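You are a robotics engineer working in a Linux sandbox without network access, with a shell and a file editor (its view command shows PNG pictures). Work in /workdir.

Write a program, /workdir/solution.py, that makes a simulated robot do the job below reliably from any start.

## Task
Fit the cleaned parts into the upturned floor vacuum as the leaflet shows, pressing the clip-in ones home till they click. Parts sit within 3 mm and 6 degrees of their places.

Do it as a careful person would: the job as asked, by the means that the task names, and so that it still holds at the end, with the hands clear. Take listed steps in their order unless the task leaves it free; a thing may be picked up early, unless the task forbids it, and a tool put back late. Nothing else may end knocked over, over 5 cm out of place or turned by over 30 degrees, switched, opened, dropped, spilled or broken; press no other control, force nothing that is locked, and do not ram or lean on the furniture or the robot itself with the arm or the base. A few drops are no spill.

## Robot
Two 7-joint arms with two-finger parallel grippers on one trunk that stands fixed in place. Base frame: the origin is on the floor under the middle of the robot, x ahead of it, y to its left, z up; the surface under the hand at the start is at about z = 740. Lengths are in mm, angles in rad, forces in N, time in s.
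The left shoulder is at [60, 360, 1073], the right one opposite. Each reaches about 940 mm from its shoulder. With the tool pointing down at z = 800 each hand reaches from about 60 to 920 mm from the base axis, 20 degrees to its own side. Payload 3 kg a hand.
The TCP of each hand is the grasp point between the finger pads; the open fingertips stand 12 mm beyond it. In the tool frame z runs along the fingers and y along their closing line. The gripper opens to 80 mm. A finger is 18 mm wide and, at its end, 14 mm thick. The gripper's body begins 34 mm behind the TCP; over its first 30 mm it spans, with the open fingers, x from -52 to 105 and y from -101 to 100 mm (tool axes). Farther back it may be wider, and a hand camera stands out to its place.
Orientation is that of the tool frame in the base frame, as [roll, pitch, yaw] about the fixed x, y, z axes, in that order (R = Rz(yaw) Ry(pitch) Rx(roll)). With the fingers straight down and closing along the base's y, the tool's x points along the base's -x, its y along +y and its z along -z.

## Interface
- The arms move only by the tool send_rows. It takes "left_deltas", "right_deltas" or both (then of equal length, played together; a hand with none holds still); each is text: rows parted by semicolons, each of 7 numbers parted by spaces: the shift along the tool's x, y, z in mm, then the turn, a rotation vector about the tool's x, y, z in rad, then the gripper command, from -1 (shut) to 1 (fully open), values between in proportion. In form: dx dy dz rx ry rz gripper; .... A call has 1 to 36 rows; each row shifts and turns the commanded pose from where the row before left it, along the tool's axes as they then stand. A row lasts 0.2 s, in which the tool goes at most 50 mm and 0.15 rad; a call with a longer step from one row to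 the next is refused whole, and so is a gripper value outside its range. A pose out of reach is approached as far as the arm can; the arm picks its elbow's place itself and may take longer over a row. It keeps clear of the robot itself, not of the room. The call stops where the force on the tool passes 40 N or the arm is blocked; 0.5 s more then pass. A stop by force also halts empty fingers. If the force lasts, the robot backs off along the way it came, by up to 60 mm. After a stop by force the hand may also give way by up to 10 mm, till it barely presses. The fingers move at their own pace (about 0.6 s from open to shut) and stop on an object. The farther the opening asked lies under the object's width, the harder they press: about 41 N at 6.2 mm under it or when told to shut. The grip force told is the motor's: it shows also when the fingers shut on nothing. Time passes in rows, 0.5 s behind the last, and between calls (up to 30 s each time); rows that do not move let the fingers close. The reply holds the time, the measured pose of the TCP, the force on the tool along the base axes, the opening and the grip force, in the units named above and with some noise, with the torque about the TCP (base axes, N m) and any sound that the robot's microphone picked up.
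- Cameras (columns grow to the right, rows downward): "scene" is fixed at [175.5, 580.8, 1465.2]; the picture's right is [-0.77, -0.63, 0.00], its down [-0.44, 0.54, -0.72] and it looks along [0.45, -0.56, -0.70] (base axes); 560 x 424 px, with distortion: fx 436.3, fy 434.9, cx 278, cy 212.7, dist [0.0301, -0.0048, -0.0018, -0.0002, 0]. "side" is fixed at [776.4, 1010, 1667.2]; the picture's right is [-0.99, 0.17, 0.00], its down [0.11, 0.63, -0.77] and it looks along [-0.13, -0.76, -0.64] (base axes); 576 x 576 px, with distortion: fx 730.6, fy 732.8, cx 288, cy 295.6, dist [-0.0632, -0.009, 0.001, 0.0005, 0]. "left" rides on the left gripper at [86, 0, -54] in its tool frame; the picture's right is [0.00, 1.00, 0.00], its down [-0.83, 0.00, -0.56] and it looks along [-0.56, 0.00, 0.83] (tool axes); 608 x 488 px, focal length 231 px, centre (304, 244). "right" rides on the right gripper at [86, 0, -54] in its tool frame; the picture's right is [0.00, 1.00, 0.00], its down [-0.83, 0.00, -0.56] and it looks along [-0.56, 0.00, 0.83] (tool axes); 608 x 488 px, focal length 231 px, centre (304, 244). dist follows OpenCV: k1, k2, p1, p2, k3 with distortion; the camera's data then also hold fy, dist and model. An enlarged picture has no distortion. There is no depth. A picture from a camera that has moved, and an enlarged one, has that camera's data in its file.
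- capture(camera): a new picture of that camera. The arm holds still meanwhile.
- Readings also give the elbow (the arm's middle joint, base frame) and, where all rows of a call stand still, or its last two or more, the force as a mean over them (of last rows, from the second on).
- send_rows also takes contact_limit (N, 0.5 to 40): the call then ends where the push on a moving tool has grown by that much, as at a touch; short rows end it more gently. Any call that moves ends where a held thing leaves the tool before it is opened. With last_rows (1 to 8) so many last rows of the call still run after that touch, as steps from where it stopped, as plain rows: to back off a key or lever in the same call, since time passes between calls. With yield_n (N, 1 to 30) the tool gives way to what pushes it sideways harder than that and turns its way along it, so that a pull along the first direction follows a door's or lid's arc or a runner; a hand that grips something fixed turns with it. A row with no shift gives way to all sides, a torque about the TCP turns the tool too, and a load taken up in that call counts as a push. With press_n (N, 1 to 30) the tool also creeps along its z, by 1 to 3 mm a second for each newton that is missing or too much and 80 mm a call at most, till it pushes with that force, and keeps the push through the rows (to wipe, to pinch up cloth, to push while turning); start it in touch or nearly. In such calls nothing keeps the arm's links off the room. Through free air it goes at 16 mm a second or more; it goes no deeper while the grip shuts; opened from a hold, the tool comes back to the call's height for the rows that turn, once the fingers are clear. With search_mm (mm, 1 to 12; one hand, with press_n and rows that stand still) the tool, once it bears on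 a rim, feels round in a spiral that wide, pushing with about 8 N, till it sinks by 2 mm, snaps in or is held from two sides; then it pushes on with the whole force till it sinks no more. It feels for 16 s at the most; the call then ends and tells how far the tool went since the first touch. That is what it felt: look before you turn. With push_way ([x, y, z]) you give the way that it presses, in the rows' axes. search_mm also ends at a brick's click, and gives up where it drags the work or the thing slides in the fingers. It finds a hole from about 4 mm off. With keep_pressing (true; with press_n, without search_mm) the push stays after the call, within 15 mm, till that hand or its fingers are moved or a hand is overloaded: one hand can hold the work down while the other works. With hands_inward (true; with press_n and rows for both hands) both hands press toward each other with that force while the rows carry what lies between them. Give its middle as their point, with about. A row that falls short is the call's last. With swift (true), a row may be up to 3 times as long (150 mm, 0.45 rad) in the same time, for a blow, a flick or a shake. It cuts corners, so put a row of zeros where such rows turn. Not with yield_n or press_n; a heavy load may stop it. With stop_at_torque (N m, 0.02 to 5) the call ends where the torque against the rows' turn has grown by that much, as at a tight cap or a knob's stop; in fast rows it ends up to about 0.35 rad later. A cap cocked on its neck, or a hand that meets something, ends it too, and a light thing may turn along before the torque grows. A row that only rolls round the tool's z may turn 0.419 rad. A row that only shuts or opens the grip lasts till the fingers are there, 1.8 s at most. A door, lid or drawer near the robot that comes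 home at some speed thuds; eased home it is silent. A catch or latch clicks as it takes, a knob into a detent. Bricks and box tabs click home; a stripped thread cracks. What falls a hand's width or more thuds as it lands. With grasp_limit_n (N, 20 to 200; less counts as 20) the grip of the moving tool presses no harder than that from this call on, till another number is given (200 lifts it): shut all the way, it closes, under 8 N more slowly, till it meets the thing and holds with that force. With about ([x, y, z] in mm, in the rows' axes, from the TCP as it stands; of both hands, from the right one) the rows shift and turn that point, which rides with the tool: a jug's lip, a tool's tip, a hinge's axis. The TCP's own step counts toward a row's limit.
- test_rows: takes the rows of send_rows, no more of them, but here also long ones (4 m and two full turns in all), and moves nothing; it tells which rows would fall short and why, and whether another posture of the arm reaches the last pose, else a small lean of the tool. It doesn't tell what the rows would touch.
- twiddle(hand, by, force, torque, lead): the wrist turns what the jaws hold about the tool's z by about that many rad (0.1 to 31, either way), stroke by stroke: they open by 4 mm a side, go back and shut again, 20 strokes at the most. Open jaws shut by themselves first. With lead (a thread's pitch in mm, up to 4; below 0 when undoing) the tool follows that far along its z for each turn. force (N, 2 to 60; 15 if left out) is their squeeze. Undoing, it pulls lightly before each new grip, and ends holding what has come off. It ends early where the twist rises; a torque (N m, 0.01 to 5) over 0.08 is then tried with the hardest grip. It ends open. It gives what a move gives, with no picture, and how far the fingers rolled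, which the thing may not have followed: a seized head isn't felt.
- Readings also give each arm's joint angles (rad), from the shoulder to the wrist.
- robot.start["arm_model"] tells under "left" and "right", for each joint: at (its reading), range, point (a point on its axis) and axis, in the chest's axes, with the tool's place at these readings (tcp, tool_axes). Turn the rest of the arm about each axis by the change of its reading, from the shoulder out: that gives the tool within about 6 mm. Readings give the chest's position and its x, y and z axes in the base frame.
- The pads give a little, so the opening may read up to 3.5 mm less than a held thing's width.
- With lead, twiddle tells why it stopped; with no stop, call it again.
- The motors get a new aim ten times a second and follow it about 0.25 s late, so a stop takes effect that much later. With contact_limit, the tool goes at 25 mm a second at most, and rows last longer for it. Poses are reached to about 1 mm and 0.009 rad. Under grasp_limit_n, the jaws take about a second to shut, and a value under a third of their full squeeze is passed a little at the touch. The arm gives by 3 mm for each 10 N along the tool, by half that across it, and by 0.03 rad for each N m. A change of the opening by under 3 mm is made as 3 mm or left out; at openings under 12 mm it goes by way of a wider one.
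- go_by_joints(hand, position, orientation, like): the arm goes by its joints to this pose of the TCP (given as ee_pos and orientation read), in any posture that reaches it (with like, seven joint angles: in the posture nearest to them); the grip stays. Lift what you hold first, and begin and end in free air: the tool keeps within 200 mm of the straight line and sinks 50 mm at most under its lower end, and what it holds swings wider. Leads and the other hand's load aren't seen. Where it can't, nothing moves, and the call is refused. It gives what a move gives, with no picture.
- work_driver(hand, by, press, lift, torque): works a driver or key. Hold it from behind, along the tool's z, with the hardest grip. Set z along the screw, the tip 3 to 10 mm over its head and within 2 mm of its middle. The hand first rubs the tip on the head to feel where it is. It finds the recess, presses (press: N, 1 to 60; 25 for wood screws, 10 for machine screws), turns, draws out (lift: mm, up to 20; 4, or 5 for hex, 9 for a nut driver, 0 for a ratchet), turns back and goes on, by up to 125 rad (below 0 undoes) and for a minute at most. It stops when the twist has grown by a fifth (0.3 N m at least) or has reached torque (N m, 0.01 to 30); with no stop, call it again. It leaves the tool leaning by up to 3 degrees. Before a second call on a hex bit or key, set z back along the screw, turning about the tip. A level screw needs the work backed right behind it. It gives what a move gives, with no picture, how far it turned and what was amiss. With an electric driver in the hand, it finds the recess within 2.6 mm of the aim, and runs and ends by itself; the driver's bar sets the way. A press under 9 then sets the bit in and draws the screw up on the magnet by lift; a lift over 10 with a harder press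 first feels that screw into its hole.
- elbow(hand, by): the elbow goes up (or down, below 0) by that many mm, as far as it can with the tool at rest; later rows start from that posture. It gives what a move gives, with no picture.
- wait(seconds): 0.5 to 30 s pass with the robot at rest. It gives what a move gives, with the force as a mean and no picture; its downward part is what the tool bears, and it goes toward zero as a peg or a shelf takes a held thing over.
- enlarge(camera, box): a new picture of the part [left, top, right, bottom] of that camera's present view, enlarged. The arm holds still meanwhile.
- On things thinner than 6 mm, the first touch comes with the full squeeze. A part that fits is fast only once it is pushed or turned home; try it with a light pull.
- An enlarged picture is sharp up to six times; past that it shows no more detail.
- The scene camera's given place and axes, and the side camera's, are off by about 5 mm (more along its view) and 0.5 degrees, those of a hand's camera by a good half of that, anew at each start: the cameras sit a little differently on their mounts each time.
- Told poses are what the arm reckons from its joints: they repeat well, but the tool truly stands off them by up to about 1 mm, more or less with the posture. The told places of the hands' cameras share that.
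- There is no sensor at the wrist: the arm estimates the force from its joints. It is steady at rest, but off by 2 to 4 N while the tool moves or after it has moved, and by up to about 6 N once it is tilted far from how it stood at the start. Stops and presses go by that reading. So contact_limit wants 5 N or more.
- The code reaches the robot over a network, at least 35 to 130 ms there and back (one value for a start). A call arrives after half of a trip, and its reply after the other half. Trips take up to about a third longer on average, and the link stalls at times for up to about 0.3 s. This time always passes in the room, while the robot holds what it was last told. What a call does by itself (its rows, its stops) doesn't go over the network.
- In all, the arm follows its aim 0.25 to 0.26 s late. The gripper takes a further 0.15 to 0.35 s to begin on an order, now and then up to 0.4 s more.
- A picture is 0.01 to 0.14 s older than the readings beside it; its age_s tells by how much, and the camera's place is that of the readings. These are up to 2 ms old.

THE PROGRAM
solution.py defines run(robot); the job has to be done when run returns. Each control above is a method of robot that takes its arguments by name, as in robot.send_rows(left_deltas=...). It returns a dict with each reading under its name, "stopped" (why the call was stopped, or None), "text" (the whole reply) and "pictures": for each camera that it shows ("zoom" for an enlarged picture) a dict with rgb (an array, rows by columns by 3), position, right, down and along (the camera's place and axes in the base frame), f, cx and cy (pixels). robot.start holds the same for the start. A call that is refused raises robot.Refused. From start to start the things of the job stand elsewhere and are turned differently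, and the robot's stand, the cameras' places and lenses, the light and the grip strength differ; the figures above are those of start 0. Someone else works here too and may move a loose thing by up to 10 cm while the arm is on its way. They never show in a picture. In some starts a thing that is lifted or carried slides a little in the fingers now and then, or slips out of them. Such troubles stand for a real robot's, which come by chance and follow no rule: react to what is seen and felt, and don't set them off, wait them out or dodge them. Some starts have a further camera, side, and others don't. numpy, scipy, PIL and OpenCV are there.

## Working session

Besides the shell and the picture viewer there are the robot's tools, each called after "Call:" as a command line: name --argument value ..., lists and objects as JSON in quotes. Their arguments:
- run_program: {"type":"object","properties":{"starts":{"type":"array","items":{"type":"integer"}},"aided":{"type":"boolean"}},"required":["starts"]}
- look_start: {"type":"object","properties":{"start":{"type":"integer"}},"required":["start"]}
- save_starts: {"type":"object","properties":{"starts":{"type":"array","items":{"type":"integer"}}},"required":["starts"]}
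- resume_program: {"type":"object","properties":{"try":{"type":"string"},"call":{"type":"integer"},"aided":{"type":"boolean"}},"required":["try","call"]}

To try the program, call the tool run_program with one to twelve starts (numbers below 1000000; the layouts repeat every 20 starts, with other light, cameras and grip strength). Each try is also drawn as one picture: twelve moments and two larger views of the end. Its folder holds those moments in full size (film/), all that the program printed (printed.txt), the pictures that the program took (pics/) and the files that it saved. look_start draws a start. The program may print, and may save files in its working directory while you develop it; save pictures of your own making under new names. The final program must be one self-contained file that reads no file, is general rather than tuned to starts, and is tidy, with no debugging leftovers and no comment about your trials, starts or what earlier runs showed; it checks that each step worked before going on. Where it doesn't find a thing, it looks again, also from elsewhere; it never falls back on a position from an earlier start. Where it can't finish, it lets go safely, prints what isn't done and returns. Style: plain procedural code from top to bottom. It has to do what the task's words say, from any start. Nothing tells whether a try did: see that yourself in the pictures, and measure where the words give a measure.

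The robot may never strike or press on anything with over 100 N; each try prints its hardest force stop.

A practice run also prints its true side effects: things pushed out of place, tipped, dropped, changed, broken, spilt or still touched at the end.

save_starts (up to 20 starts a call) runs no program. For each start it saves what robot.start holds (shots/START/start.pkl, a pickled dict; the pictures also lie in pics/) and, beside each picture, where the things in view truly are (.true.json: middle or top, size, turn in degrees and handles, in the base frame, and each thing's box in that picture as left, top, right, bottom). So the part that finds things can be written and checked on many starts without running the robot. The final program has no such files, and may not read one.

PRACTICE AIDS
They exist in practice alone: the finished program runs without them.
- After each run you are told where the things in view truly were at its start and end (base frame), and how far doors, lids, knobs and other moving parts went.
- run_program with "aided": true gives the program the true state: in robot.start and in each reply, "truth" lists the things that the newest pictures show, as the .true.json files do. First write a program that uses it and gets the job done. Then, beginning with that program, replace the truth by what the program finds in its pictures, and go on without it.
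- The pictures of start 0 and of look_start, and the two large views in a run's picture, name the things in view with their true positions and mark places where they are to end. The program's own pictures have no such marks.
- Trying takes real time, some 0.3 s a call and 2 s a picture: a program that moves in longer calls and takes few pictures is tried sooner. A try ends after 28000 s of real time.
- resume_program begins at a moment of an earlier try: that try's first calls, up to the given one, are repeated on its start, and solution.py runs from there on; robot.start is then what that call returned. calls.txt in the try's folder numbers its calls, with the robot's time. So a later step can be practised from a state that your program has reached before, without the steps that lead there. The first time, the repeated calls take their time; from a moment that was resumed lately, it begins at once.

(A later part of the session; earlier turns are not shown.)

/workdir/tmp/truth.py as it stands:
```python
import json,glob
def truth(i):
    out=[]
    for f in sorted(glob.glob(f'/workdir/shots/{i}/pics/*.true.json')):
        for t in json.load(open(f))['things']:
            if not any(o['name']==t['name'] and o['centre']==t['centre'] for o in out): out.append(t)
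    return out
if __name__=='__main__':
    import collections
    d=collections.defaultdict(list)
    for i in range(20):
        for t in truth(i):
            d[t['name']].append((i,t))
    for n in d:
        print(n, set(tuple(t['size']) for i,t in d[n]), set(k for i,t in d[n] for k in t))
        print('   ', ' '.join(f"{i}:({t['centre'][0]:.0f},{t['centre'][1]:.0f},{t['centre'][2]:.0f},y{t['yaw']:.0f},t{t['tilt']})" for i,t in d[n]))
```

```bash
cd /workdir && cat src/c_find.py src/d_move.py
```

```text
# ---------------------------------------------------------------- finding things in a plan of the table

CELL, MAP_CORNER, MAP_CELLS = 2.0, np.array([100.0, -760.0]), (530, 760)
PLAN = np.stack(np.indices(MAP_CELLS), axis=-1) * CELL + MAP_CORNER
LEAFLET_DEPTH, LEAFLET_HEIGHT = 193, 265


def cells_of(points):
    return (points[..., :2] - MAP_CORNER) / CELL


def disc(radius):
    return cv2.getStructuringElement(cv2.MORPH_ELLIPSE, (2 * int(round(radius / CELL)) + 1,) * 2)


def lay_flat(view, image, z):
    """An image of the view as it falls on the level z of the plan."""
    lens = np.array([[view["f"], 0, view["centre"][0]], [0, view["f"], view["centre"][1]], [0, 0, 1]])
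    level = np.array([[0, CELL, MAP_CORNER[0]], [CELL, 0, MAP_CORNER[1]], [0, 0, z], [0, 0, 1]])
    return cv2.warpPerspective(image, lens @ inverse(camera_of(view))[:3] @ level, MAP_CELLS[::-1],
                               flags=cv2.INTER_LINEAR | cv2.WARP_INVERSE_MAP)


def plan_of(views, images, z, hiding=()):
    """The mean of the views' images on the level z; steep views count most."""
    total, weights = np.zeros((2, *MAP_CELLS), np.float32)
    for view, image in zip(views, images):
        eye = camera_of(view)[:3, 3]
        slant = np.hypot(PLAN[:, :1, 0] - eye[0], PLAN[:1, :, 1] - eye[1]) / max(eye[2] - z, 1)
        weight = lay_flat(view, open_pixels(view, hiding).astype(np.float32), z) * ramp(slant, 1.6, 0.3).astype(np.float32) ** 2
        total += weight * lay_flat(view, image, z)
        weights += weight
    return total / (weights + 0.01)


def colour_plan(views, colour, z, hiding=()):
    return plan_of(views, [view["colours"][colour] for view in views], z, hiding)


def largest_patch(mask):
    _, labels, stats, _ = cv2.connectedComponentsWithStats(mask.astype(np.uint8))
    return labels == 1 + np.argmax(stats[1:, cv2.CC_STAT_AREA]) if len(stats) > 1 else labels > 0


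def find_mat(views):
    seen = cv2.morphologyEx((colour_plan(views, "mat", S["table"]) > 0.5).astype(np.uint8), cv2.MORPH_OPEN, disc(8))
    seen = seen & largest_patch(cv2.dilate(seen, disc(50)))
    mat = np.zeros(MAP_CELLS, np.uint8)
    if seen.any():
        fill(mat, np.argwhere(seen)[:, ::-1], 1)
    return mat


def facing(views, point, count, hiding=()):
    """The views that show a point best."""
    rated = []
    for view in views:
        camera = camera_of(view)
        if sample(open_pixels(view, hiding), project(view, [[point]]))[0, 0]:
            rated.append((np.linalg.norm((point - camera[:3, 3]) * [2, 2, 1]), view))
    return [view for _, view in sorted(rated, key=lambda entry: entry[0])[:count]]


def find_chassis(views):
    """The chassis' pose from its round grey deck and the pattern of its pockets, or None."""
    z = S["table"] + DECK_HEIGHT
    radius = np.hypot(*(np.indices((161, 161)) - 80)) * CELL
    inside, outside = abs(radius - CHASSIS_RADIUS + 10) < 7, abs(radius - CHASSIS_RADIUS - 12) < 7
    score = cv2.filter2D(colour_plan(views, "white", z), -1, inside / inside.sum() - outside / outside.sum()) * S["mat"]
    centre = shift(*PLAN.reshape(-1, 2)[np.argmax(score)], z)
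    light = plan_of(views, [view["light"] for view in views], z)
    points, ways = chassis_edges()

    def contrast(pose):
        deck, off = (sample(light, cells_of(apply(pose, points + side * ways))[None, :, ::-1]) for side in (-3, 3))
        return -np.mean(np.clip(deck - off, -0.3, 0.3))

    views = facing(views, centre[:3, 3], 5)
    guesses = sorted((centre @ turn("z", yaw) for yaw in range(0, 360, 2)), key=contrast)
    other = next(pose for pose in guesses if angle_between(pose, guesses[0]) > 20)
    fits = [fit_pose(views, "chassis", pose, [6, 6, 6, .01, .01, 4], (7, 5, 3)) for pose in (guesses[0], other)]
    note("chassis found", score.max(), [(round(contrast(p), 3), round(s, 2)) for p, s in fits])  #DEV
    pose, support = max(fits, key=lambda fit: fit[1])
    return pose if score.max() > 0.4 and support > 0.5 else None


def top_view(kind, pose):
    """A part seen from above: for each of its colours a template of the cells in that colour, and its usual height."""
    colours = sorted({colour for colour, _ in SHAPES[kind]} - {"steel"})
    pieces = sorted(zip(pieces_at(kind, pose), SHAPES[kind]), key=lambda entry: entry[0][:, 2].max())
    half = int(max(np.linalg.norm(corners[:, :2], axis=1).max() for corners, _ in pieces) / CELL) + 8
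    labels, heights = np.zeros((2, 8 * half + 4, 8 * half + 4), np.float32)
    for corners, (colour, _) in pieces:
        pixels = corners[:, 1::-1] / CELL * 4 + 4 * half + 1.5
        fill(labels, pixels, colours.index(colour) + 1 if colour in colours else -1)
        fill(heights, pixels, float(corners[:, 2].max()))
    whole, *shares = (cv2.resize(mask.astype(np.float32), (2 * half + 1,) * 2, interpolation=cv2.INTER_AREA)
                      for mask in [labels != 0] + [labels == index + 1 for index in range(len(colours))])
    ring = cv2.dilate(whole, disc(12)) - cv2.dilate(whole, disc(2))
    weights = np.sqrt([share.sum() for share in shares])
    return ({colour: (share / share.sum() - ring / ring.sum()) * weight / weights.sum()
             for colour, share, weight in zip(colours, shares, weights) if weight > 1}, np.median(heights[labels != 0]))


def guesses_for(views, kind, rest, floor, region, hiding):
    """The poses in a region of the plan at which a part, resting so on the level `floor`, matches the colours best."""
    templates, height = top_view(kind, rest)
    rows, columns = (slice(max(cells.min() - 50, 0), cells.max() + 50) for cells in np.nonzero(region))
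    plans = {colour: colour_plan(views, colour, floor + height - 2, hiding)[rows, columns] for colour in templates}
    yaws = np.arange(0, 360, 10)
    scores = np.array([sum(cv2.filter2D(plans[colour], -1, template, borderType=cv2.BORDER_CONSTANT)
                           for colour, template in top_view(kind, turn("z", yaw) @ rest)[0].items() if colour in plans)
                       for yaw in yaws])
    best, places, poses = scores.max(axis=0) * region[rows, columns], PLAN[rows, columns], []
    while len(poses) < 4 and best.max() > 0.2:
        row, column = np.unravel_index(np.argmax(best), best.shape)
        poses.append(shift(*places[row, column], floor) @ turn("z", yaws[np.argmax(scores[:, row, column])]) @ rest)
        best[np.linalg.norm(places - places[row, column], axis=2) < 40] = 0
    return poses


def own_colours(view, kind):
    return np.max([view["colours"][colour] for colour, _ in SHAPES[kind] if colour != "steel"], axis=0)


def likeness(view, kind, pose, hiding=()):
    """How far a part's colours fill its silhouette and end there: up to 1, or None if it is out of sight."""
    mask, shown = silhouette(view, pieces_at(kind, pose)), open_pixels(view, hiding) > 0
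    if np.sum(shown & (mask > 0)) <= 0.3 * mask.sum() or mask.sum() < 30:
        return None
    distance = cv2.distanceTransform(1 - mask, cv2.DIST_L2, 3) / pixels_per_mm(view, pose[:3, 3])
    ring = shown & (distance > 2.5) & (distance < 9)
    rated = []
    for colour in {colour for colour, _ in SHAPES[kind]} - {"steel"}:
        area = shown & (silhouette(view, [apply(pose, corners) for name, corners in SHAPES[kind] if name == colour]) > 0)
        rated.append(view["colours"][colour][area].mean() if area.any() else 1.0)
    own = own_colours(view, kind)
    return float((own[shown & (mask > 0)].mean() - own[ring].sum() / max(ring.sum(), 1)) * ramp(min(rated), -0.1, 0.1))


def middle_of(kind, pose):
    return apply(pose, [0, 0, max(corners[:, 2].max() for _, corners in SHAPES[kind]) / 2])


def right_way_round(view, kind, pose):
    """Tells the cup's ends apart by its divider, and the filter's sides by its pleats."""
    def light(xs, ys, z):
        grid = np.dstack([*np.meshgrid(xs, ys), np.full((len(ys), len(xs)), z)])
        return sample(view["light"], project(view, apply(pose, grid)))

    def ridge(x):
        profile = np.median(light(x + np.arange(-7, 7.1, 0.5), np.arange(-18, 19, 2), 44), axis=0)
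        return np.max(profile[8:-8] - np.maximum(profile[:-16], profile[16:]))

    if kind == "cup" and ridge(-13.6) > ridge(13.6):
        return pose @ turn("z", 180)
    if kind == "filter":
        top = light(np.arange(-12, 12, 0.5), np.arange(-12, 12, 0.5), 35)
        if np.abs(np.diff(top.mean(axis=1))).mean() > np.abs(np.diff(top.mean(axis=0))).mean():
            return pose @ turn("z", 90)
    return pose


def refined(views, kind, pose, hiding=()):
    """A resting part's pose, made exact on the views, and how sure it is that the part is there."""
    pose, _ = fit_pose(views, kind, pose, [6, 6, .01, .01, .01, 8], (7, 5, 3), hiding)
    pose, support = fit_pose(views, kind, right_way_round(views[0], kind, pose), [3, 3, .1, .01, .01, 3], (3, 2, 1.2), hiding)
    rated = [value for value in (likeness(view, kind, pose, hiding) for view in views) if value is not None]
    return pose, np.mean(rated or [0]) * support


def sightings(views, kind, floor, region, hiding):
    """Poses at which the views may show a part of this kind."""
    found = []
    for rest in resting_poses(kind):
        for pose in guesses_for(views, kind, rest, floor, region, hiding):
            near = facing(views, middle_of(kind, pose), 4, hiding)
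            if near:
                pose, sure = refined(near, kind, pose, hiding)
                found.append({"kind": kind, "pose": pose, "sure": sure})
    return found


def footprint(pieces, margin=0):
    mask = np.zeros(MAP_CELLS, np.uint8)
    for piece in pieces:
        fill(mask, cells_of(piece)[:, ::-1], 1)
    return cv2.dilate(mask, disc(margin))


def find_parts(views, kinds):
    """Adds to the known things those of the listed kinds that the views show on the table."""
    region = cv2.dilate(S["mat"], disc(60)) & (1 - footprint(chassis_pieces(), 4))
    found = [thing for kind in sorted(set(kinds)) for thing in sightings(views, kind, S["table"], region, chassis_pieces())]
    kinds = list(kinds)
    for thing in sorted(found, key=lambda thing: -thing["sure"]):
        taken = footprint(others(None))
        own = footprint(pieces_at(thing["kind"], thing["pose"]))
        S.setdefault("log", []).append(dict(thing, over=np.sum(own & taken) / own.sum()))  #DEV
        if thing["kind"] in kinds and thing["sure"] > 0.15 and np.sum(own & taken) < 0.2 * own.sum():
            kinds.remove(thing["kind"])
            S["things"].append(thing)


def table_pixels(view, tops):
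    """1 where the line of sight reaches the mat, a known thing, or a wide smooth stretch of a neighbouring table."""
    chroma = cv2.blur(view["chroma"], (3, 3))
    smooth = np.hypot(*np.gradient(cv2.GaussianBlur(view["light"], (0, 0), 0.6))) < 0.016
    free = cv2.morphologyEx((view["colours"]["mat"] > 0.5).astype(np.uint8), cv2.MORPH_OPEN, np.ones((3, 3)))
    for colour, corners in tops:
        off = np.linalg.norm(chroma - colour, axis=2) / (0.05 + 0.25 * np.linalg.norm(colour))
        top = (smooth | (np.linalg.norm(colour) > 0.2)) & (off < 1) & silhouette(view, [corners])
        _, labels, stats, _ = cv2.connectedComponentsWithStats(cv2.morphologyEx(top, cv2.MORPH_OPEN, disc(8)))
        free |= (labels > 0) & (stats[labels, cv2.CC_STAT_AREA] > 2500)
    for thing in S["things"]:
        shown = silhouette(view, pieces_at(thing["kind"], pose_of(thing)))
        free |= cv2.dilate(shown if "seat" in thing else shown & (own_colours(view, thing["kind"]) > 0.2), np.ones((5, 5)))
    return (free | silhouette(view, chassis_pieces())) & view["open"]


def add_leaflet(heights):
    """The widest hidden patch of the mat is the leaflet, which leans back from its foot."""
    patch = PLAN[largest_patch(cv2.morphologyEx((heights > 0) & cv2.erode(S["mat"], disc(12)), cv2.MORPH_OPEN, disc(24)))]
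    if len(patch) < 2000:
        return
    edge = np.array([(patch[patch[:, 1] == y, 0].min(), y) for y in np.unique(patch[:, 1])])
    ways = [turn("z", yaw)[:2, :2] for yaw in np.arange(-30, 30.1, 0.5)]
    way = min(ways, key=lambda way: np.subtract(*np.percentile(edge @ way[:, 0], [55, 10])))
    depth, across = (edge @ way).T
    foot = np.percentile(depth, 25)
    low, high = np.percentile(across[depth < foot + 20], [0, 100])
    depth, across = np.moveaxis(PLAN @ way, -1, 0)
    behind = (depth > foot - 10) & (across > low - 10) & (across < high + 10)
    heights[behind] = LEAFLET_HEIGHT * ramp(depth[behind], foot - 4, foot - 4 + LEAFLET_DEPTH)
    note("leaflet", foot, low, high, heading(way[:, 0]))  #DEV


def map_clutter(views):
    """The height of all else on the tables: each column of the plan is solid up to the first free line of sight."""
    (front, right), (back, left) = PLAN[S["mat"] > 0].min(axis=0), PLAN[S["mat"] > 0].max(axis=0)
    chroma = np.dstack([plan_of(views, [view["chroma"][..., k] for view in views], S["table"]) for k in (0, 1)])
    tops = []
    for edge, side in ((right, -1), (left, 1)):
        inward, beyond = PLAN[..., 0] - front, side * (PLAN[..., 1] - edge)
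        border = (np.minimum(inward, beyond) > 8) & (np.minimum(inward, beyond) < 22) & (np.maximum(inward, beyond) < 300)
        corners = block((front + back) / 2, edge + side * 200, back - front, 410, S["table"], S["table"])
        tops += [(np.median(chroma[border], axis=0), corners)] if border.any() else []
    clear = [255 * table_pixels(view, tops) for view in views]
    S['clear'] = clear  #DEV
    heights, solid = np.zeros(MAP_CELLS, np.float32), np.ones(MAP_CELLS, bool)
    for level in range(0, 280, 8):
        for view, free in zip(views, clear):
            solid &= lay_flat(view, free, S["table"] + level) < 200
        heights[solid] = level + 8
    heights = cv2.morphologyEx(heights, cv2.MORPH_OPEN, disc(6))
    heights[PLAN[..., 0] < front + 16] = 0
    add_leaflet(heights)
    heights[PLAN[..., 0] > back] = 700
    return heights


# ---------------------------------------------------------------- the arms

def call(control, **arguments):
    reply = getattr(S["robot"], control)(**arguments)
    if "left_ee_pos" in reply and control != "test_rows":
        S["now"] = reply
    trace(control, arguments, reply)  #DEV
    return reply


def tool_of(hand):
    pose = shift(*S["now"][hand + "_ee_pos"])
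    pose[:3, :3] = Rotation.from_euler("xyz", S["now"][hand + "_orientation"]).as_matrix()
    return pose


def gap_of(hand):
    return S["now"][hand + "_finger_gap"]


def unit(vector):
    return vector / (np.linalg.norm(vector) + 1e-9)


def heading(vector):
    return np.degrees(np.arctan2(vector[1], vector[0]))


def wrapped(degrees, middle=0.0):
    return (degrees - middle + 180) % 360 - 180 + middle


def raised(pose, height):
    return shift(z=height) @ pose


def posture(hand, pose):
    """Estimates how the arm stands at a tool pose: points on its axis, the tool's unwound yaw, and the strain."""
    shoulder, axis = S["shoulder"][hand], pose[:3, 2]
    flange = pose[:3, 3] - 207 * axis
    forearm = radial = unit((flange - shoulder) * [1, 1, 0])
    for _ in range(4):
        out = unit(forearm - (forearm @ axis) * axis)
        wrist = flange - 88 * out
        span = np.linalg.norm(wrist - shoulder)
        way = (wrist - shoulder) / span
        slant = np.arccos(np.clip((span ** 2 + 393 ** 2 - 327 ** 2) / (2 * span * 393), -1, 1)) + 0.21
        forearm = np.cos(slant) * way - np.sin(slant) * unit([0, 0, 1] - way[2] * way)
    middle = -45 if hand == "left" else 45
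    roll = wrapped(np.degrees(np.arctan2(-pose[:3, 1] @ out, -pose[:3, 0] @ out)), middle)
    bend = np.degrees(np.arccos(np.clip(forearm @ axis, -1, 1))) * np.sign(out @ radial)
    margins = np.array([(712 - span) / 50, (span - 225) / 90, (158 - abs(roll - middle)) / 30, (bend - 12) / 20])
    strain = np.sum(np.clip(1 - margins, 0, None) ** 2) * 3 if margins.min() > 0 else np.inf
    yaw = wrapped(heading(pose[:3, 1]) - 90, heading(out) + roll)
    return np.array([flange, wrist, wrist - 90 * forearm, wrist - 180 * forearm]), yaw, strain


def between(hand, start, goal, step=45.0, sweep=7.5):
    """Poses from start to goal in even steps, turning the way round that the wrist allows."""
    first, last = posture(hand, start)[1], posture(hand, goal)[1]
    if angle_between(start, goal) < 20:
        last = wrapped(last, first)
    lean = turn("z", -first)[:3, :3] @ start[:3, :3]
    tilt = Rotation.from_matrix(lean.T @ turn("z", -last)[:3, :3] @ goal[:3, :3]).as_rotvec()
    way = goal[:3, 3] - start[:3, 3]
    count = int(max(np.linalg.norm(way) / step, (abs(last - first) + np.degrees(np.linalg.norm(tilt))) / sweep)) + 1
    poses = []
    for share in np.arange(1, count + 1) / count:
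        pose = shift(*(start[:3, 3] + share * way)) @ turn("z", first + share * (last - first))
        pose[:3, :3] = pose[:3, :3] @ lean @ Rotation.from_rotvec(share * tilt).as_matrix()
        poses.append(pose)
    return poses


def rows_along(hand, goals, step=45.0, sweep=7.5):
    poses = [tool_of(hand)]
    for goal in goals:
        poses += between(hand, poses[-1], goal, step, sweep)
    moves = [inverse(a) @ b for a, b in zip(poses, poses[1:])]
    return [np.r_[move[:3, 3], Rotation.from_matrix(move[:3, :3]).as_rotvec()] for move in moves]


def deltas(hand, rows):
    grip = S["opening"][hand] / 40 - 1
    return {hand + "_deltas": ";".join(" ".join(f"{value:.5f}" for value in (*row, grip)) for row in rows)}


def in_reach(hand, goals):
    try:
        reply = call("test_rows", **deltas(hand, rows_along(hand, goals, 400, 50)))
    except S["robot"].Refused:
        return False
    return "fall short" not in reply["text"]


def move(hand, *goals, step=45.0, **options):
    """Goes through the goals in straight lines. Returns why it stopped early, or None."""
    rows = rows_along(hand, goals, step) + [np.zeros(6)]
    for first in range(0, len(rows), 36):
        stopped = call("send_rows", **deltas(hand, rows[first:first + 36]), **options)["stopped"]
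        if stopped:
            return stopped
    return None


def set_opening(hand, opening):
    S["opening"][hand] = float(np.clip(opening, 0, 80))
    call("send_rows", **deltas(hand, [np.zeros(6)] * 3))


def look(hand, points=None):
    """A view from the hand's camera, enlarged to the given points where that makes it sharper."""
    tool, box = tool_of(hand), None
    if points is not None:
        pixels = project(S["lens"][hand], points, tool @ S["lens"][hand]["on_tool"] @ S["mount"][hand])
        size = np.array(S["lens"][hand]["rgb"].shape[1::-1])
        low, high = np.clip(pixels.min(axis=0), 0, size), np.clip(pixels.max(axis=0), 0, size)
        half = size / 2 * np.clip(np.max((high - low + 12) / size), 1 / 6, 1)
        middle = np.clip((low + high) / 2, half, size - half)
        if half[0] < 0.45 * size[0]:
            box = [int(round(value)) for value in (*(middle - half), *(middle + half))]
    picture = call("enlarge", camera=hand, box=box)["pictures"]["zoom"] if box else call("capture", camera=hand)["pictures"][hand]
    record(picture, hand, tool, gap_of(hand))  #DEV
    return make_view(picture, hand, tool, gap_of(hand))
```

```bash
cd /workdir && cat src/e_plan.py
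```

```text
# ---------------------------------------------------------------- room for the hand

def skin(x, y, z, step):
    """Points all over the faces of the box with the given ranges."""
    axes = [np.linspace(low, high, int((high - low) / step) + 2) for low, high in (x, y, z)]
    points = np.stack(np.meshgrid(*axes), axis=-1).reshape(-1, 3)
    return points[np.any((points == points.min(axis=0)) | (points == points.max(axis=0)), axis=1)]


FINGER = np.vstack([skin((-9, 9), (0, 14), (-8, 12), 4), skin((-10, 10), (0, 21), (-20, -8), 5),
                    skin((-12, 12), (0, 28), (-34, -20), 5)])
HAND_BODY = np.vstack([skin((-21, 21), (-104, 104), (-112, -34), 11), skin((-52, -28), (-16, 16), (-86, -48), 11),
                       skin((-44, 44), (-98, 44), (-160, -112), 14), skin((28, 73), (-8, 8), (-104, -74), 12),
                       apply(shift(91, 0, -70) @ turn("y", -34), skin((-14, 14), (-13, 13), (-13, 13), 9))])
ARM_LINK = lathe((1, -65), (33, -56), (56, -33), (65, 0), sides=16)


def chassis_pieces():
    posts = [block(x, -78, 8, 8, 0, 8) for x in (-82, 82)]
    return [apply(S["chassis"], piece) for piece in [lathe((CHASSIS_RADIUS, -DECK_HEIGHT), (CHASSIS_RADIUS, 0))] + posts]


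def pose_of(thing):
    return S["chassis"] @ thing["seat"] if "seat" in thing else thing["pose"]


def height_maps(without=None):
    """The height of all that stands on the table, widened a little for the fingers and more for the rest."""
    known = np.full(MAP_CELLS, S["table"], np.float32)
    pieces = chassis_pieces() + [piece for thing in S["things"] if thing is not without
                                 for piece in pieces_at(thing["kind"], pose_of(thing))]
    for piece in sorted(pieces, key=lambda corners: corners[:, 2].max()):
        fill(known, cells_of(piece)[:, ::-1], float(piece[:, 2].max()))
    heights = np.maximum(known, S["table"] + S["clutter"])
    return {name: cv2.dilate(heights, disc(radius)) for name, radius in (("fingers", 2), ("body", 6), ("ease", 16))}


def headroom(heights, points):
    cells = np.clip(np.round(cells_of(points)).astype(int), 0, np.array(MAP_CELLS) - 1)
    return float(np.min(points[:, 2] - heights[cells[:, 0], cells[:, 1]]))


def finger_points(pose, opening):
    one = FINGER + [0, opening / 2, 0]
    return apply(pose, np.vstack([one, one * [1, -1, 1]]))


def body_points(pose, joints):
    return np.vstack([apply(pose, HAND_BODY)] + [ARM_LINK + joint for joint in joints])


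def routes(hand, start, goal, maps, load=None):
    """Ways to the goal, the best first: up just as far as things demand, across, and down."""
    middle = (start[:3, 3] + goal[:3, 3]) / 2
    inward = unit((S["shoulder"][hand] - middle) * [1, 1, 0])
    found = []
    for detour in (0, 70, 150, -100):
        level = [raised(pose, -pose[2, 3]) for pose in (start, goal)]
        poses = [level[0]] + between(hand, *level, 20, 8)
        bulge = np.minimum(1, 3 * np.minimum(np.linspace(0, 1, len(poses)), np.linspace(1, 0, len(poses))))
        poses = [shift(*(detour * share * inward)) @ pose for pose, share in zip(poses, bulge)]
        height = min(start[2, 3], goal[2, 3])
        for pose in poses:
            pose = raised(pose, height)
            points = [body_points(pose, posture(hand, pose)[0]), finger_points(pose, S["opening"][hand])]
            points += [] if load is None else [apply(pose, load)]
            height += max(0, 14 - headroom(maps["body"], np.vstack(points)))
        third = len(poses) // 3
        corners = [raised(pose, height) for pose in (poses[0], poses[third], poses[-1 - third], poses[-1])]
        strain = max(min(posture(hand, raised(pose, height))[2], 100) for pose in poses)
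        found.append((height + abs(detour) / 4 + 3 * strain, corners + [goal]))
    return [way for _, way in sorted(found, key=lambda entry: entry[0])]


# ---------------------------------------------------------------- choosing grasps

def from_above(x, y, tips, closing, width, cost=0.0, pitches=(0, -15, 15, 30)):
    """Grasps of a standing part, with the fingertips reaching down to the height `tips`."""
    grasps = []
    for flip in (0, 180):
        for pitch in pitches:
            sine, cosine = np.sin(np.radians(pitch)), np.cos(np.radians(pitch))
            pose = (shift(x, y, tips) @ turn("z", closing + flip) @ shift(7 * sine, 0, 12 * cosine + 9 * abs(sine))
                    @ turn("y", pitch) @ DOWN)
            grasps.append({"pose": pose, "width": width, "cost": cost + abs(pitch) / 10})
    return grasps


def from_the_side(x, z, width):
    """Grasps that close along a part's y and lean between its top and the side that is up while it lies."""
    return [{"pose": shift(-x, 0, z) @ turn("y", -lean) @ turn("z", flip) @ DOWN, "width": width, "cost": 0.0}
            for lean in (33, 37, 45, 53, 57, 90) for flip in (0, 180)]


def along_length(tips, width, offsets, y=0.0):
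    return [grasp for x in offsets for grasp in from_above(x, y, tips, 0, width, abs(x) / 8)]


ROLLER_GRASPS = along_length(9.5, 26, (0, -18, 18)) + [
    grasp for x in (-69.5, 69.5) for tips in (16, 20) for grasp in from_above(x, 0, tips, 0, 28, tips / 2 - 2, (0,))]
GRASPS = {
    "battery": along_length(11, 30, (0, -14, 14)) + from_above(0, 0, 11, 90, 72, 3),
    "cover": from_above(0, 0, 5, 0, 12) + from_above(0, 0, 5, 90, 36, 1),
    "rubber roller": ROLLER_GRASPS,
    "bristle roller": ROLLER_GRASPS,
    "guard": along_length(4, 10, (0, -10, 10), -36) + along_length(4, 10, (0, -10, 10), 36),
    "cup": along_length(32, 50, (0, -18, 18)) + from_above(13.6, 0, 30, 90, 2.6, 4),
    "filter": from_above(0, 0, 25, 0, 42) + from_above(0, 0, 25, 90, 39),
    "lid": along_length(4.5, 50, (0, -16, 16)),
    "wheel": from_above(0, 0, 38, 90, 17) + from_the_side(8, 24, 76)
    + [{"pose": shift(-4, 0, 30.3) @ turn("y", -90) @ turn("z", flip) @ DOWN, "width": 60.6, "cost": 2.0} for flip in (90, 270)],
    "brush": [dict(grasp, pose=turn("z", arm) @ grasp["pose"]) for arm in (0, 120, 240)
              for grasp in from_above(5, 0, 3.5, 0, 24)],
    "caster": from_the_side(5.5, 26, 24),
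}
# How far a part may slide down into its place once it is let go.
MOST_FALL = {"battery": 17, "cover": 2, "rubber roller": 21, "bristle roller": 21, "guard": 3, "cup": 8, "filter": 20,
             "lid": 2, "wheel": 9, "brush": 2, "caster": 5}


def opening_for(grasp, spare):
    return min(grasp["width"] + 2 * spare, 80)


def grasp_cost(hand, kind, grasp, pose, maps, seated):
    """How awkward it is to hold a part so at this pose, and by how much the hand has to stop short of a seat."""
    tool = pose @ grasp["pose"]
    if tool[2, 2] > -0.5 or abs(tool[2, 1]) > 0.2:
        return np.inf, 0.0
    fingers = finger_points(tool, opening_for(grasp, 3 if seated else 5))
    short = max(0.0, 1 - headroom(maps["fingers"], fingers))
    if short > (MOST_FALL[kind] if seated else 0):
        return np.inf, 0.0
    tool = raised(tool, short)
    joints, _, strain = posture(hand, tool)
    body = body_points(tool, joints)
    if strain == np.inf or headroom(maps["body"], body) < 4:
        return np.inf, 0.0
    crowding = np.clip(12 - headroom(maps["ease"], body), 0, 12) / 4
    crowding += 0 if seated else 2 * (headroom(maps["body"], fingers) < 1)
    return strain + crowding + grasp["cost"] / 2 + short / 5, short


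def resting_poses(kind):
    """How a part can rest on the table, with its middle over the origin."""
    poses = []
    for lean in [np.eye(4)] * (kind != "caster") + [turn("y", 90)] * (kind in ("wheel", "caster")):
        corners = np.vstack(pieces_at(kind, lean))
        middle = (corners.min(axis=0) + corners.max(axis=0)) / 2 if lean[2, 2] < 0.5 else np.zeros(3)
        poses.append(shift(-middle[0], -middle[1], -corners[:, 2].min()) @ lean)
    return poses


def free_spots(maps, near):
    """Roomy places on the mat, the handiest first."""
    room = cv2.distanceTransform((maps["fingers"] < S["table"] + 3).astype(np.uint8), cv2.DIST_L2, 5) * CELL
    inland = cv2.distanceTransform(S["mat"], cv2.DIST_L2, 5) * CELL
    reach = np.min([abs(np.linalg.norm(PLAN - S["shoulder"][hand][:2], axis=2) - 520) for hand in HANDS], axis=0)
    score = np.minimum(room, 150) - np.clip(reach - 60, 0, None) / 2 - np.linalg.norm(PLAN - near[:2], axis=2) / 10
    score[(inland < 65) | (room < 45)] = -np.inf
    spots = []
    while len(spots) < 5 and score.max() > -np.inf:
        spots.append(PLAN.reshape(-1, 2)[np.argmax(score)])
        score[np.linalg.norm(PLAN - spots[-1], axis=2) < 90] = -np.inf
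    return spots


def transfers(thing, seats, maps, stopovers):
    """Yields the first moves of the ways that bring a part to one of its seats, the easiest first."""
    kind = thing["kind"]
    holds = [(hand, grasp) for hand in HANDS for grasp in GRASPS[kind]]
    stops = []
    for spot in free_spots(maps, thing["pose"][:3, 3]) if stopovers else []:
        for rest in resting_poses(kind):
            for yaw in range(0, 360, 30):
                stop = shift(*spot, S["table"]) @ turn("z", yaw) @ rest
                if headroom(maps["body"], apply(stop, outline_points(kind))) > -2:
                    stops.append(stop)
    poses = [thing["pose"]] + seats + stops
    table = np.array([[grasp_cost(hand, kind, grasp, pose, maps, 1 <= index <= len(seats)) for hand, grasp in holds]
                      for index, pose in enumerate(poses)])
    cost, short = table[..., 0], table[..., 1]
    legs = np.min(cost[:, None] + cost[None], axis=2) + 10
    onward = np.array([np.inf] + [0.0] * len(seats) + [np.inf] * len(stops))
    for _ in range(3):
        onward[1:] = np.minimum(onward, np.min(legs + onward, axis=1))[1:]
    total = cost[0] + cost + onward[:, None] + [0.5 * (hand != S["active"]) for hand, _ in holds]
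    for flat in np.argsort(total, axis=None)[:60]:
        index, hold = divmod(flat, len(holds))
        if total[index, hold] < np.inf:
            yield {"hand": holds[hold][0], "grasp": holds[hold][1], "goal": poses[index], "short": short[index, hold],
                   "seated": index <= len(seats), "cost": total[index, hold]}


def outline_points(kind):
    """Points all over the boxes round a part's pieces."""
    return np.vstack([skin(*zip(corners.min(axis=0), corners.max(axis=0)), 8) for _, corners in SHAPES[kind]])
```

```bash
cd /workdir && cat src/f_job.py dev/hooks.py dev/build.py dev/rec_survey.py dev/rv.py
```

```text
# ---------------------------------------------------------------- the job

# How far above its seat a part begins to enter it.
ENTRY = {"battery": 21.5, "cover": 3, "rubber roller": 24, "bristle roller": 24, "guard": 3, "cup": 35.5, "filter": 41.6,
         "lid": 4, "wheel": 34, "brush": 8, "caster": 13}
TOUCH = 8


def travel(hand, goal, maps=None, load=None):
    """Takes the hand to a pose over the things on the table. Returns whether it got there."""
    for way in routes(hand, tool_of(hand), goal, maps or height_maps(), load):
        if in_reach(hand, way):
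            return not move(hand, *way) and np.linalg.norm(tool_of(hand)[:3, 3] - goal[:3, 3]) < 25
    return False


def park(hand):
    side = 1 if hand == "left" else -1
    return travel(hand, shift(*(S["shoulder"][hand] + [270, side * 200, 50])) @ DOWN)


def use(hand):
    if S["active"] not in (hand, None):
        park(S["active"])
    S["active"] = hand


def viewpoint(hand, target, distance, yaw, slant):
    """The tool's pose at which its camera looks at a point from the given distance, slant degrees off the vertical."""
    camera = shift(*target) @ turn("z", yaw) @ turn("y", -slant) @ shift(z=distance) @ turn("x", 180) @ turn("z", -90)
    return camera @ inverse(S["lens"][hand]["on_tool"])


def rim_points():
    return apply(S["chassis"], lathe((CHASSIS_RADIUS + 8, 0)))


def calibrate(hand):
    """Finds how the camera truly sits on the hand, from views of the chassis from several sides."""
    use(hand)
    centre, views = S["chassis"][:3, 3], []
    azimuth = heading(centre - S["shoulder"][hand])
    for swing, slant, distance in ((0, 48, 300), (-55, 36, 320), (0, 16, 310), (55, 36, 320)):
        if travel(hand, viewpoint(hand, centre, distance, azimuth + swing, slant)):
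            views.append(look(hand, rim_points()))
    chassis, mount = S["chassis"], S["mount"][hand]
    q, support = fit_outline(views, "chassis", lambda q, view: (chassis @ nudge(q[:6]), view["told"] @ mount @ nudge(q[6:])),
                             [8, 8, 5, .2, .2, 4, 3, 3, 3, .4, .4, .4], (7, 5, 3, 2, 1.2, 1))
    S["chassis"], S["mount"][hand] = chassis @ nudge(q[:6]), mount @ nudge(q[6:])
    S["table"] = S["chassis"][2, 3] - DECK_HEIGHT
    note("calibrated", hand, len(views), q, support, six(S["chassis"]))  #DEV


def others(thing):
    return [piece for other in S["things"] if other is not thing for piece in pieces_at(other["kind"], pose_of(other))]


def pick(thing, hand, grasp):
    """Takes hold of a part. Returns its pose in the tool's frame, or None."""
    kind = thing["kind"]
    set_opening(hand, opening_for(grasp, 5))
    if not travel(hand, raised(thing["pose"] @ grasp["pose"], 70)):
        return None
    view = look(hand, np.vstack(pieces_at(kind, thing["pose"])))
    before = thing["pose"]  #DEV
    thing["pose"], support = fit_pose([view], kind, thing["pose"], [6, 6, 0.3, .01, .01, 6], (5, 3, 2, 1.2, 1))
    note("last look", kind, thing["pose"][:3, 3] - before[:3, 3], angle_between(before, thing["pose"]), support)  #DEV
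    tool = thing["pose"] @ grasp["pose"]
    move(hand, raised(tool, 45))
    for height in (24, 0):
        if move(hand, raised(tool, height), contact_limit=TOUCH):
            move(hand, raised(tool, 70))
            return None
    set_opening(hand, 0)
    call("send_rows", **deltas(hand, [np.zeros(6)] * 2))
    off = inverse(tool) @ tool_of(hand)
    note("gripped", kind, gap_of(hand), S["now"][hand + "_grasp_force"], six(off))  #DEV
    held = inverse(grasp["pose"] @ shift(off[0, 3], 0, off[2, 3]))
    look(hand, np.vstack(pieces_at(kind, thing["pose"])))  #DEV
    move(hand, raised(tool, 25))
    return held


def fit_held(view, kind, held):
    middle = np.vstack(pieces_at(kind, held)).mean(axis=0)
    q, support = fit_outline([view], kind, lambda q, view: (view["tool"] @ nudge(q) @ held, camera_of(view)),
                             [3, 0.5, 1, 0.7, 4, 0.7], (4, 2.5, 1.5, 1))
    note("held", kind, q, support)  #DEV
    return nudge(q) @ held, support


def put(thing, plan, held):
    hand, kind, goal = plan["hand"], thing["kind"], plan["goal"]
    entry = ENTRY[kind] if plan["seated"] else 0
    load = apply(held, outline_points(kind))
    travel(hand, raised(goal @ inverse(held), entry + 24), height_maps(thing), load)
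    view = look(hand)
    close = look(hand, np.vstack(pieces_at(kind, tool_of(hand) @ held)))
    seen, support = fit_held(close, kind, held)
    held = seen
    if plan["seated"]:
        seat = inverse(S["chassis"]) @ goal
        before = S["chassis"]  #DEV
        S["chassis"], support = fit_pose([view], "chassis", S["chassis"], [3, 3, 1, .2, .2, 1], (3, 2, 1.2, 1),
                                         others(thing) + pieces_at(kind, tool_of(hand) @ held))
        note("chassis", six(inverse(before) @ S["chassis"]), support)  #DEV
        goal = S["chassis"] @ seat
    tool = goal @ inverse(held)
    for height in (entry + 12, entry + 3):
        move(hand, raised(tool, height))
        note("stage", six(inverse(raised(tool, height)) @ tool_of(hand)))  #DEV
    stopped = move(hand, raised(tool, plan["short"] - 0.5), contact_limit=TOUCH)
    note("down", kind, "short", plan["short"], stopped, (tool_of(hand) @ held)[:3, 3] - goal[:3, 3], np.array(S["now"][hand + "_ft_force"]))  #DEV
    look(hand)  #DEV
    set_opening(hand, opening_for(plan["grasp"], 3))
    move(hand, raised(tool_of(hand), 50))
    if plan["seated"]:
        thing["seat"] = seat
    else:
        thing["pose"] = goal
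    check(thing, hand)


def check(thing, hand):
    view = look(hand, np.vstack(pieces_at(thing["kind"], pose_of(thing))))
    pose, support = fit_pose([view], thing["kind"], pose_of(thing), [2, 2, 5, 3, 3, 3], (4, 3, 2, 1.2, 1))
    note("check", thing["kind"], six(inverse(pose_of(thing)) @ pose), support)  #DEV


def press(thing, hand):
    kind = thing["kind"]
    top = max(corners[:, 2].max() for _, corners in SHAPES[kind])
    if "roller" in kind:
        top = 25
    yaw = min((90, 270) if kind == "wheel" else (0, 180), key=lambda a: angle_between(pose_of(thing) @ turn("z", a) @ DOWN, tool_of(hand)))
    tool = pose_of(thing) @ shift(z=top + 12) @ turn("z", yaw) @ DOWN
    set_opening(hand, 58 if kind == "guard" else 0)
    travel(hand, raised(tool, 30))
    move(hand, raised(tool, 15))
    move(hand, raised(tool, -2), contact_limit=6)
    note("touch", kind, tool_of(hand)[:3, 3] - tool[:3, 3])  #DEV
    for force in (8, 18, 30):
        call("send_rows", **deltas(hand, [np.zeros(6)] * 8), press_n=force)
        note("pressed", kind, force, tool_of(hand)[:3, 3] - tool[:3, 3])  #DEV
    move(hand, raised(tool, 50))
    check(thing, hand)


def seats_of(step):
    _, base, place, turns = step
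    frame = S["chassis"] if base == "chassis" else next(pose_of(thing) for thing in S["things"] if thing["kind"] == base)
    return [frame @ shift(*place) @ turn("z", 360 * k / turns) for k in range(turns)]


def do_step(step):
    for _ in range(3):
        thing = next(thing for thing in S["things"] if thing["kind"] == step[0] and "seat" not in thing)
        maps = height_maps(thing)
        plan = next(transfers(thing, seats_of(step), maps, False), None) or next(transfers(thing, seats_of(step), maps, True), None)
        if plan is None:
            note("NO PLAN", step[0])  #DEV
            return
        note("=====", step[0], plan["hand"], six(plan["grasp"]["pose"] @ DOWN), plan["goal"][:3, 3], plan["seated"], plan["short"], plan["cost"])  #DEV
        use(plan["hand"])
        held = pick(thing, plan["hand"], plan["grasp"])
        if held is None:
            continue
        put(thing, plan, held)
        if plan["seated"]:
            press(thing, plan["hand"])
            return


def set_up(robot):
    S.clear()
    S.update(robot=robot, now=robot.start, opening=dict.fromkeys(HANDS, 80.0), active=None, balance={}, things=[],
             mount=dict.fromkeys(HANDS, np.eye(4)), lens={}, shoulder={})
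    for hand in HANDS:
        joint = robot.start["arm_model"][hand]["point"][1]
        S["shoulder"][hand] = np.array(robot.start["chest position"]) + joint @ np.array(robot.start["chest axes"])
        S["lens"][hand] = make_view(robot.start["pictures"][hand], hand, tool_of(hand), gap_of(hand))
        S["lens"][hand]["on_tool"] = inverse(tool_of(hand)) @ S["lens"][hand]["told"]


def run(robot):
    set_up(robot)
    try:
        survey()
        for step in STEPS:
            do_step(step)
        park(S["active"])
    finally:
        dump()


# ---------------------------------------------------------------- DEV hooks
import pickle as _pickle, time as _time, re as _re, json as _json
_REC=[]; _N=[0]; _T0=_time.time()
def note(*a):
    print(f"[{_N[0]} t{S['now']['time_s']:.0f}]", *[(np.round(x,1).tolist() if isinstance(x,np.ndarray) else round(float(x),2) if isinstance(x,(float,np.floating)) else x) for x in a], flush=True)
def six(T):
    return np.r_[T[:3,3], np.degrees(Rotation.from_matrix(T[:3,:3]).as_rotvec())]
_STD=('stopped','text','time_s','chest position','chest axes','pictures','truth')
def trace(control, arguments, reply):
    _N[0]+=1
    extra={k:v for k,v in reply.items() if k not in _STD and not _re.match(r'(left|right)_(ee_pos|orientation|ft_force|ft_torque|finger_gap|grasp_force|joint angles|elbow)$',k)}
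    extra={k:v for k,v in extra.items() if not _re.search('mean force|joints allow|stopped in',k)}
    if control in('capture','enlarge'): 
        if 'truth' in reply: S['truth']=reply['truth']
        return
    opts={k:v for k,v in arguments.items() if not k.endswith('_deltas')}
    hand=[h for h in HANDS if h+'_deltas' in arguments]
    if control=='test_rows':
        if 'fall short' in reply['text']: note('   test_rows:',reply['text'][:230].replace('\n',' | '))
        return
    if reply.get('stopped') or extra:
        h=hand[0] if hand else S['active']
        note('   ',opts,(reply.get('stopped') or '').replace('the force on the tool changed by as much as was asked','TOUCH').split('; the commanded')[0],extra,'p',np.array(reply[h+'_ee_pos']),'F',np.array(reply[h+'_ft_force']),'gap',reply[h+'_finger_gap'])
def record(picture, hand, tool, gap):
    ok,buf=cv2.imencode('.png',picture['rgb'])
    _REC.append(dict({k:v for k,v in picture.items() if k!='rgb'},png=buf,hand=hand,tool=tool,gap=gap,call=_N[0],truth=S.get('truth'),
        state=_pickle.dumps({k:S.get(k) for k in ('mount','balance','chassis','table','things')})))
def dump():
    _pickle.dump(_REC,open('views.pkl','wb'))
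    _pickle.dump({k:v for k,v in S.items() if k not in('robot','lens','now','views')},open('state.pkl','wb'))
    note('real seconds',_time.time()-_T0)
NAMES={'battery pack':'battery','battery cover':'cover','rubber roller':'rubber roller','bristle roller':'bristle roller','brush guard':'guard','dust cup':'cup','pleated filter':'filter','dust cup lid':'lid','wheel unit':'wheel','corner brush':'brush','ball caster':'caster','floor vacuum chassis':'chassis'}
MID={'battery':(0,0,10.3),'cover':(0,0,7),'rubber roller':(0,0,14),'bristle roller':(0,0,14),'guard':(0,0,6),'cup':(0,0,22),'filter':(0,0,17.5),'lid':(0,0,6.5),'wheel':(0,0,30),'brush':(8.5,0,8),'caster':(0,0,17.5),'chassis':(0,0,33-58)}
def tposes(T):
    return [(NAMES[t['name']],shift(*t['centre'])@turn('z',t['yaw'])@turn('y',t['tilt'])@shift(*(-np.array(MID[NAMES[t['name']]])))) for t in T if t['name'] in NAMES]
import sys,glob,re
final='final' in sys.argv
parts=[open(f).read() for f in sorted(glob.glob('/workdir/src/*.py'))]
text=''.join(parts)
if final:
    text=''.join(l for l in text.splitlines(True) if '#DEV' not in l)
else:
    text+=open('/workdir/dev/hooks.py').read()
    for a in sys.argv[1:]: text+='\n'+open(a).read()
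open('/workdir/solution.py','w').write(text)
compile(text,'solution.py','exec'); print(len(text.splitlines()),'lines')
STATIONS = ((330, 420), (320, 180), (500, 270), (630, 110), (650, 380), (480, 540))
def run(robot):
    set_up(robot)
    S.update(table=740., chassis=shift(0,0,0), clutter=np.full(MAP_CELLS,300,np.float32))
    park('right')
    for hand, side in (("left", 1), ("right", -1)):
        use(hand)
        for x, y in STATIONS:
            ok=travel(hand, viewpoint(hand, (x, side * y, 1140), 0, 0, 10 + (x - 300) / 18))
            if not ok: note('missed',x,y)
            look(hand)
    S.pop('clutter'); dump()
# helpers to replay recorded views:  exec(open('/workdir/dev/rv.py').read())
import glob as _g, pickle, sys
for _f in sorted(_g.glob('/workdir/src/*.py')): exec(open(_f).read())
exec(open('/workdir/dev/hooks.py').read())
sys.path.insert(0,'/workdir/tmp')
from truth import truth
S['now']={'time_s':0}
def load(run):
    d=_g.glob(f'/workdir/runs/{run}*')[0]
    try: S.update(pickle.load(open(d+'/state.pkl','rb')))
    except Exception: pass
    return pickle.load(open(d+'/views.pkl','rb'))
def getview(r):
    S.update(pickle.loads(r['state']))
    return make_view(dict(r,rgb=cv2.imdecode(r['png'],1)),r['hand'],r['tool'],r['gap'])
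def at(R,n): return min(R,key=lambda r:abs(r['call']-n))
def picture(view,items=(),label='',gamma=0.7):
    im=np.ascontiguousarray((255*(view['rgb']/255)**gamma).astype(np.uint8)[...,::-1])
    for kind,pose,col in items:
        pts=(chassis_outline(view,pose) if kind=='chassis' else part_outline(view,kind,pose))[0]
        if len(pts):
            for u in project(view,apply(pose,pts)):
                if abs(u).max()<3000: cv2.circle(im,(int(u[0]*8),int(u[1]*8)),8,col,-1,cv2.LINE_AA,3)
    cv2.putText(im,str(label),(4,18),0,0.6,(0,255,255),2)
    return im
def sheet(ims,cols,sc=1.0,out='/workdir/tmp/a.png'):
    ims=[cv2.resize(i,None,fx=sc,fy=sc,interpolation=cv2.INTER_AREA) for i in ims]
    while len(ims)%cols: ims.append(0*ims[0])
    cv2.imwrite(out,np.vstack([np.hstack(ims[i:i+cols]) for i in range(0,len(ims),cols)]))
def idx(R,n): return int(np.argmin([abs(r['call']-n) for r in R]))
```

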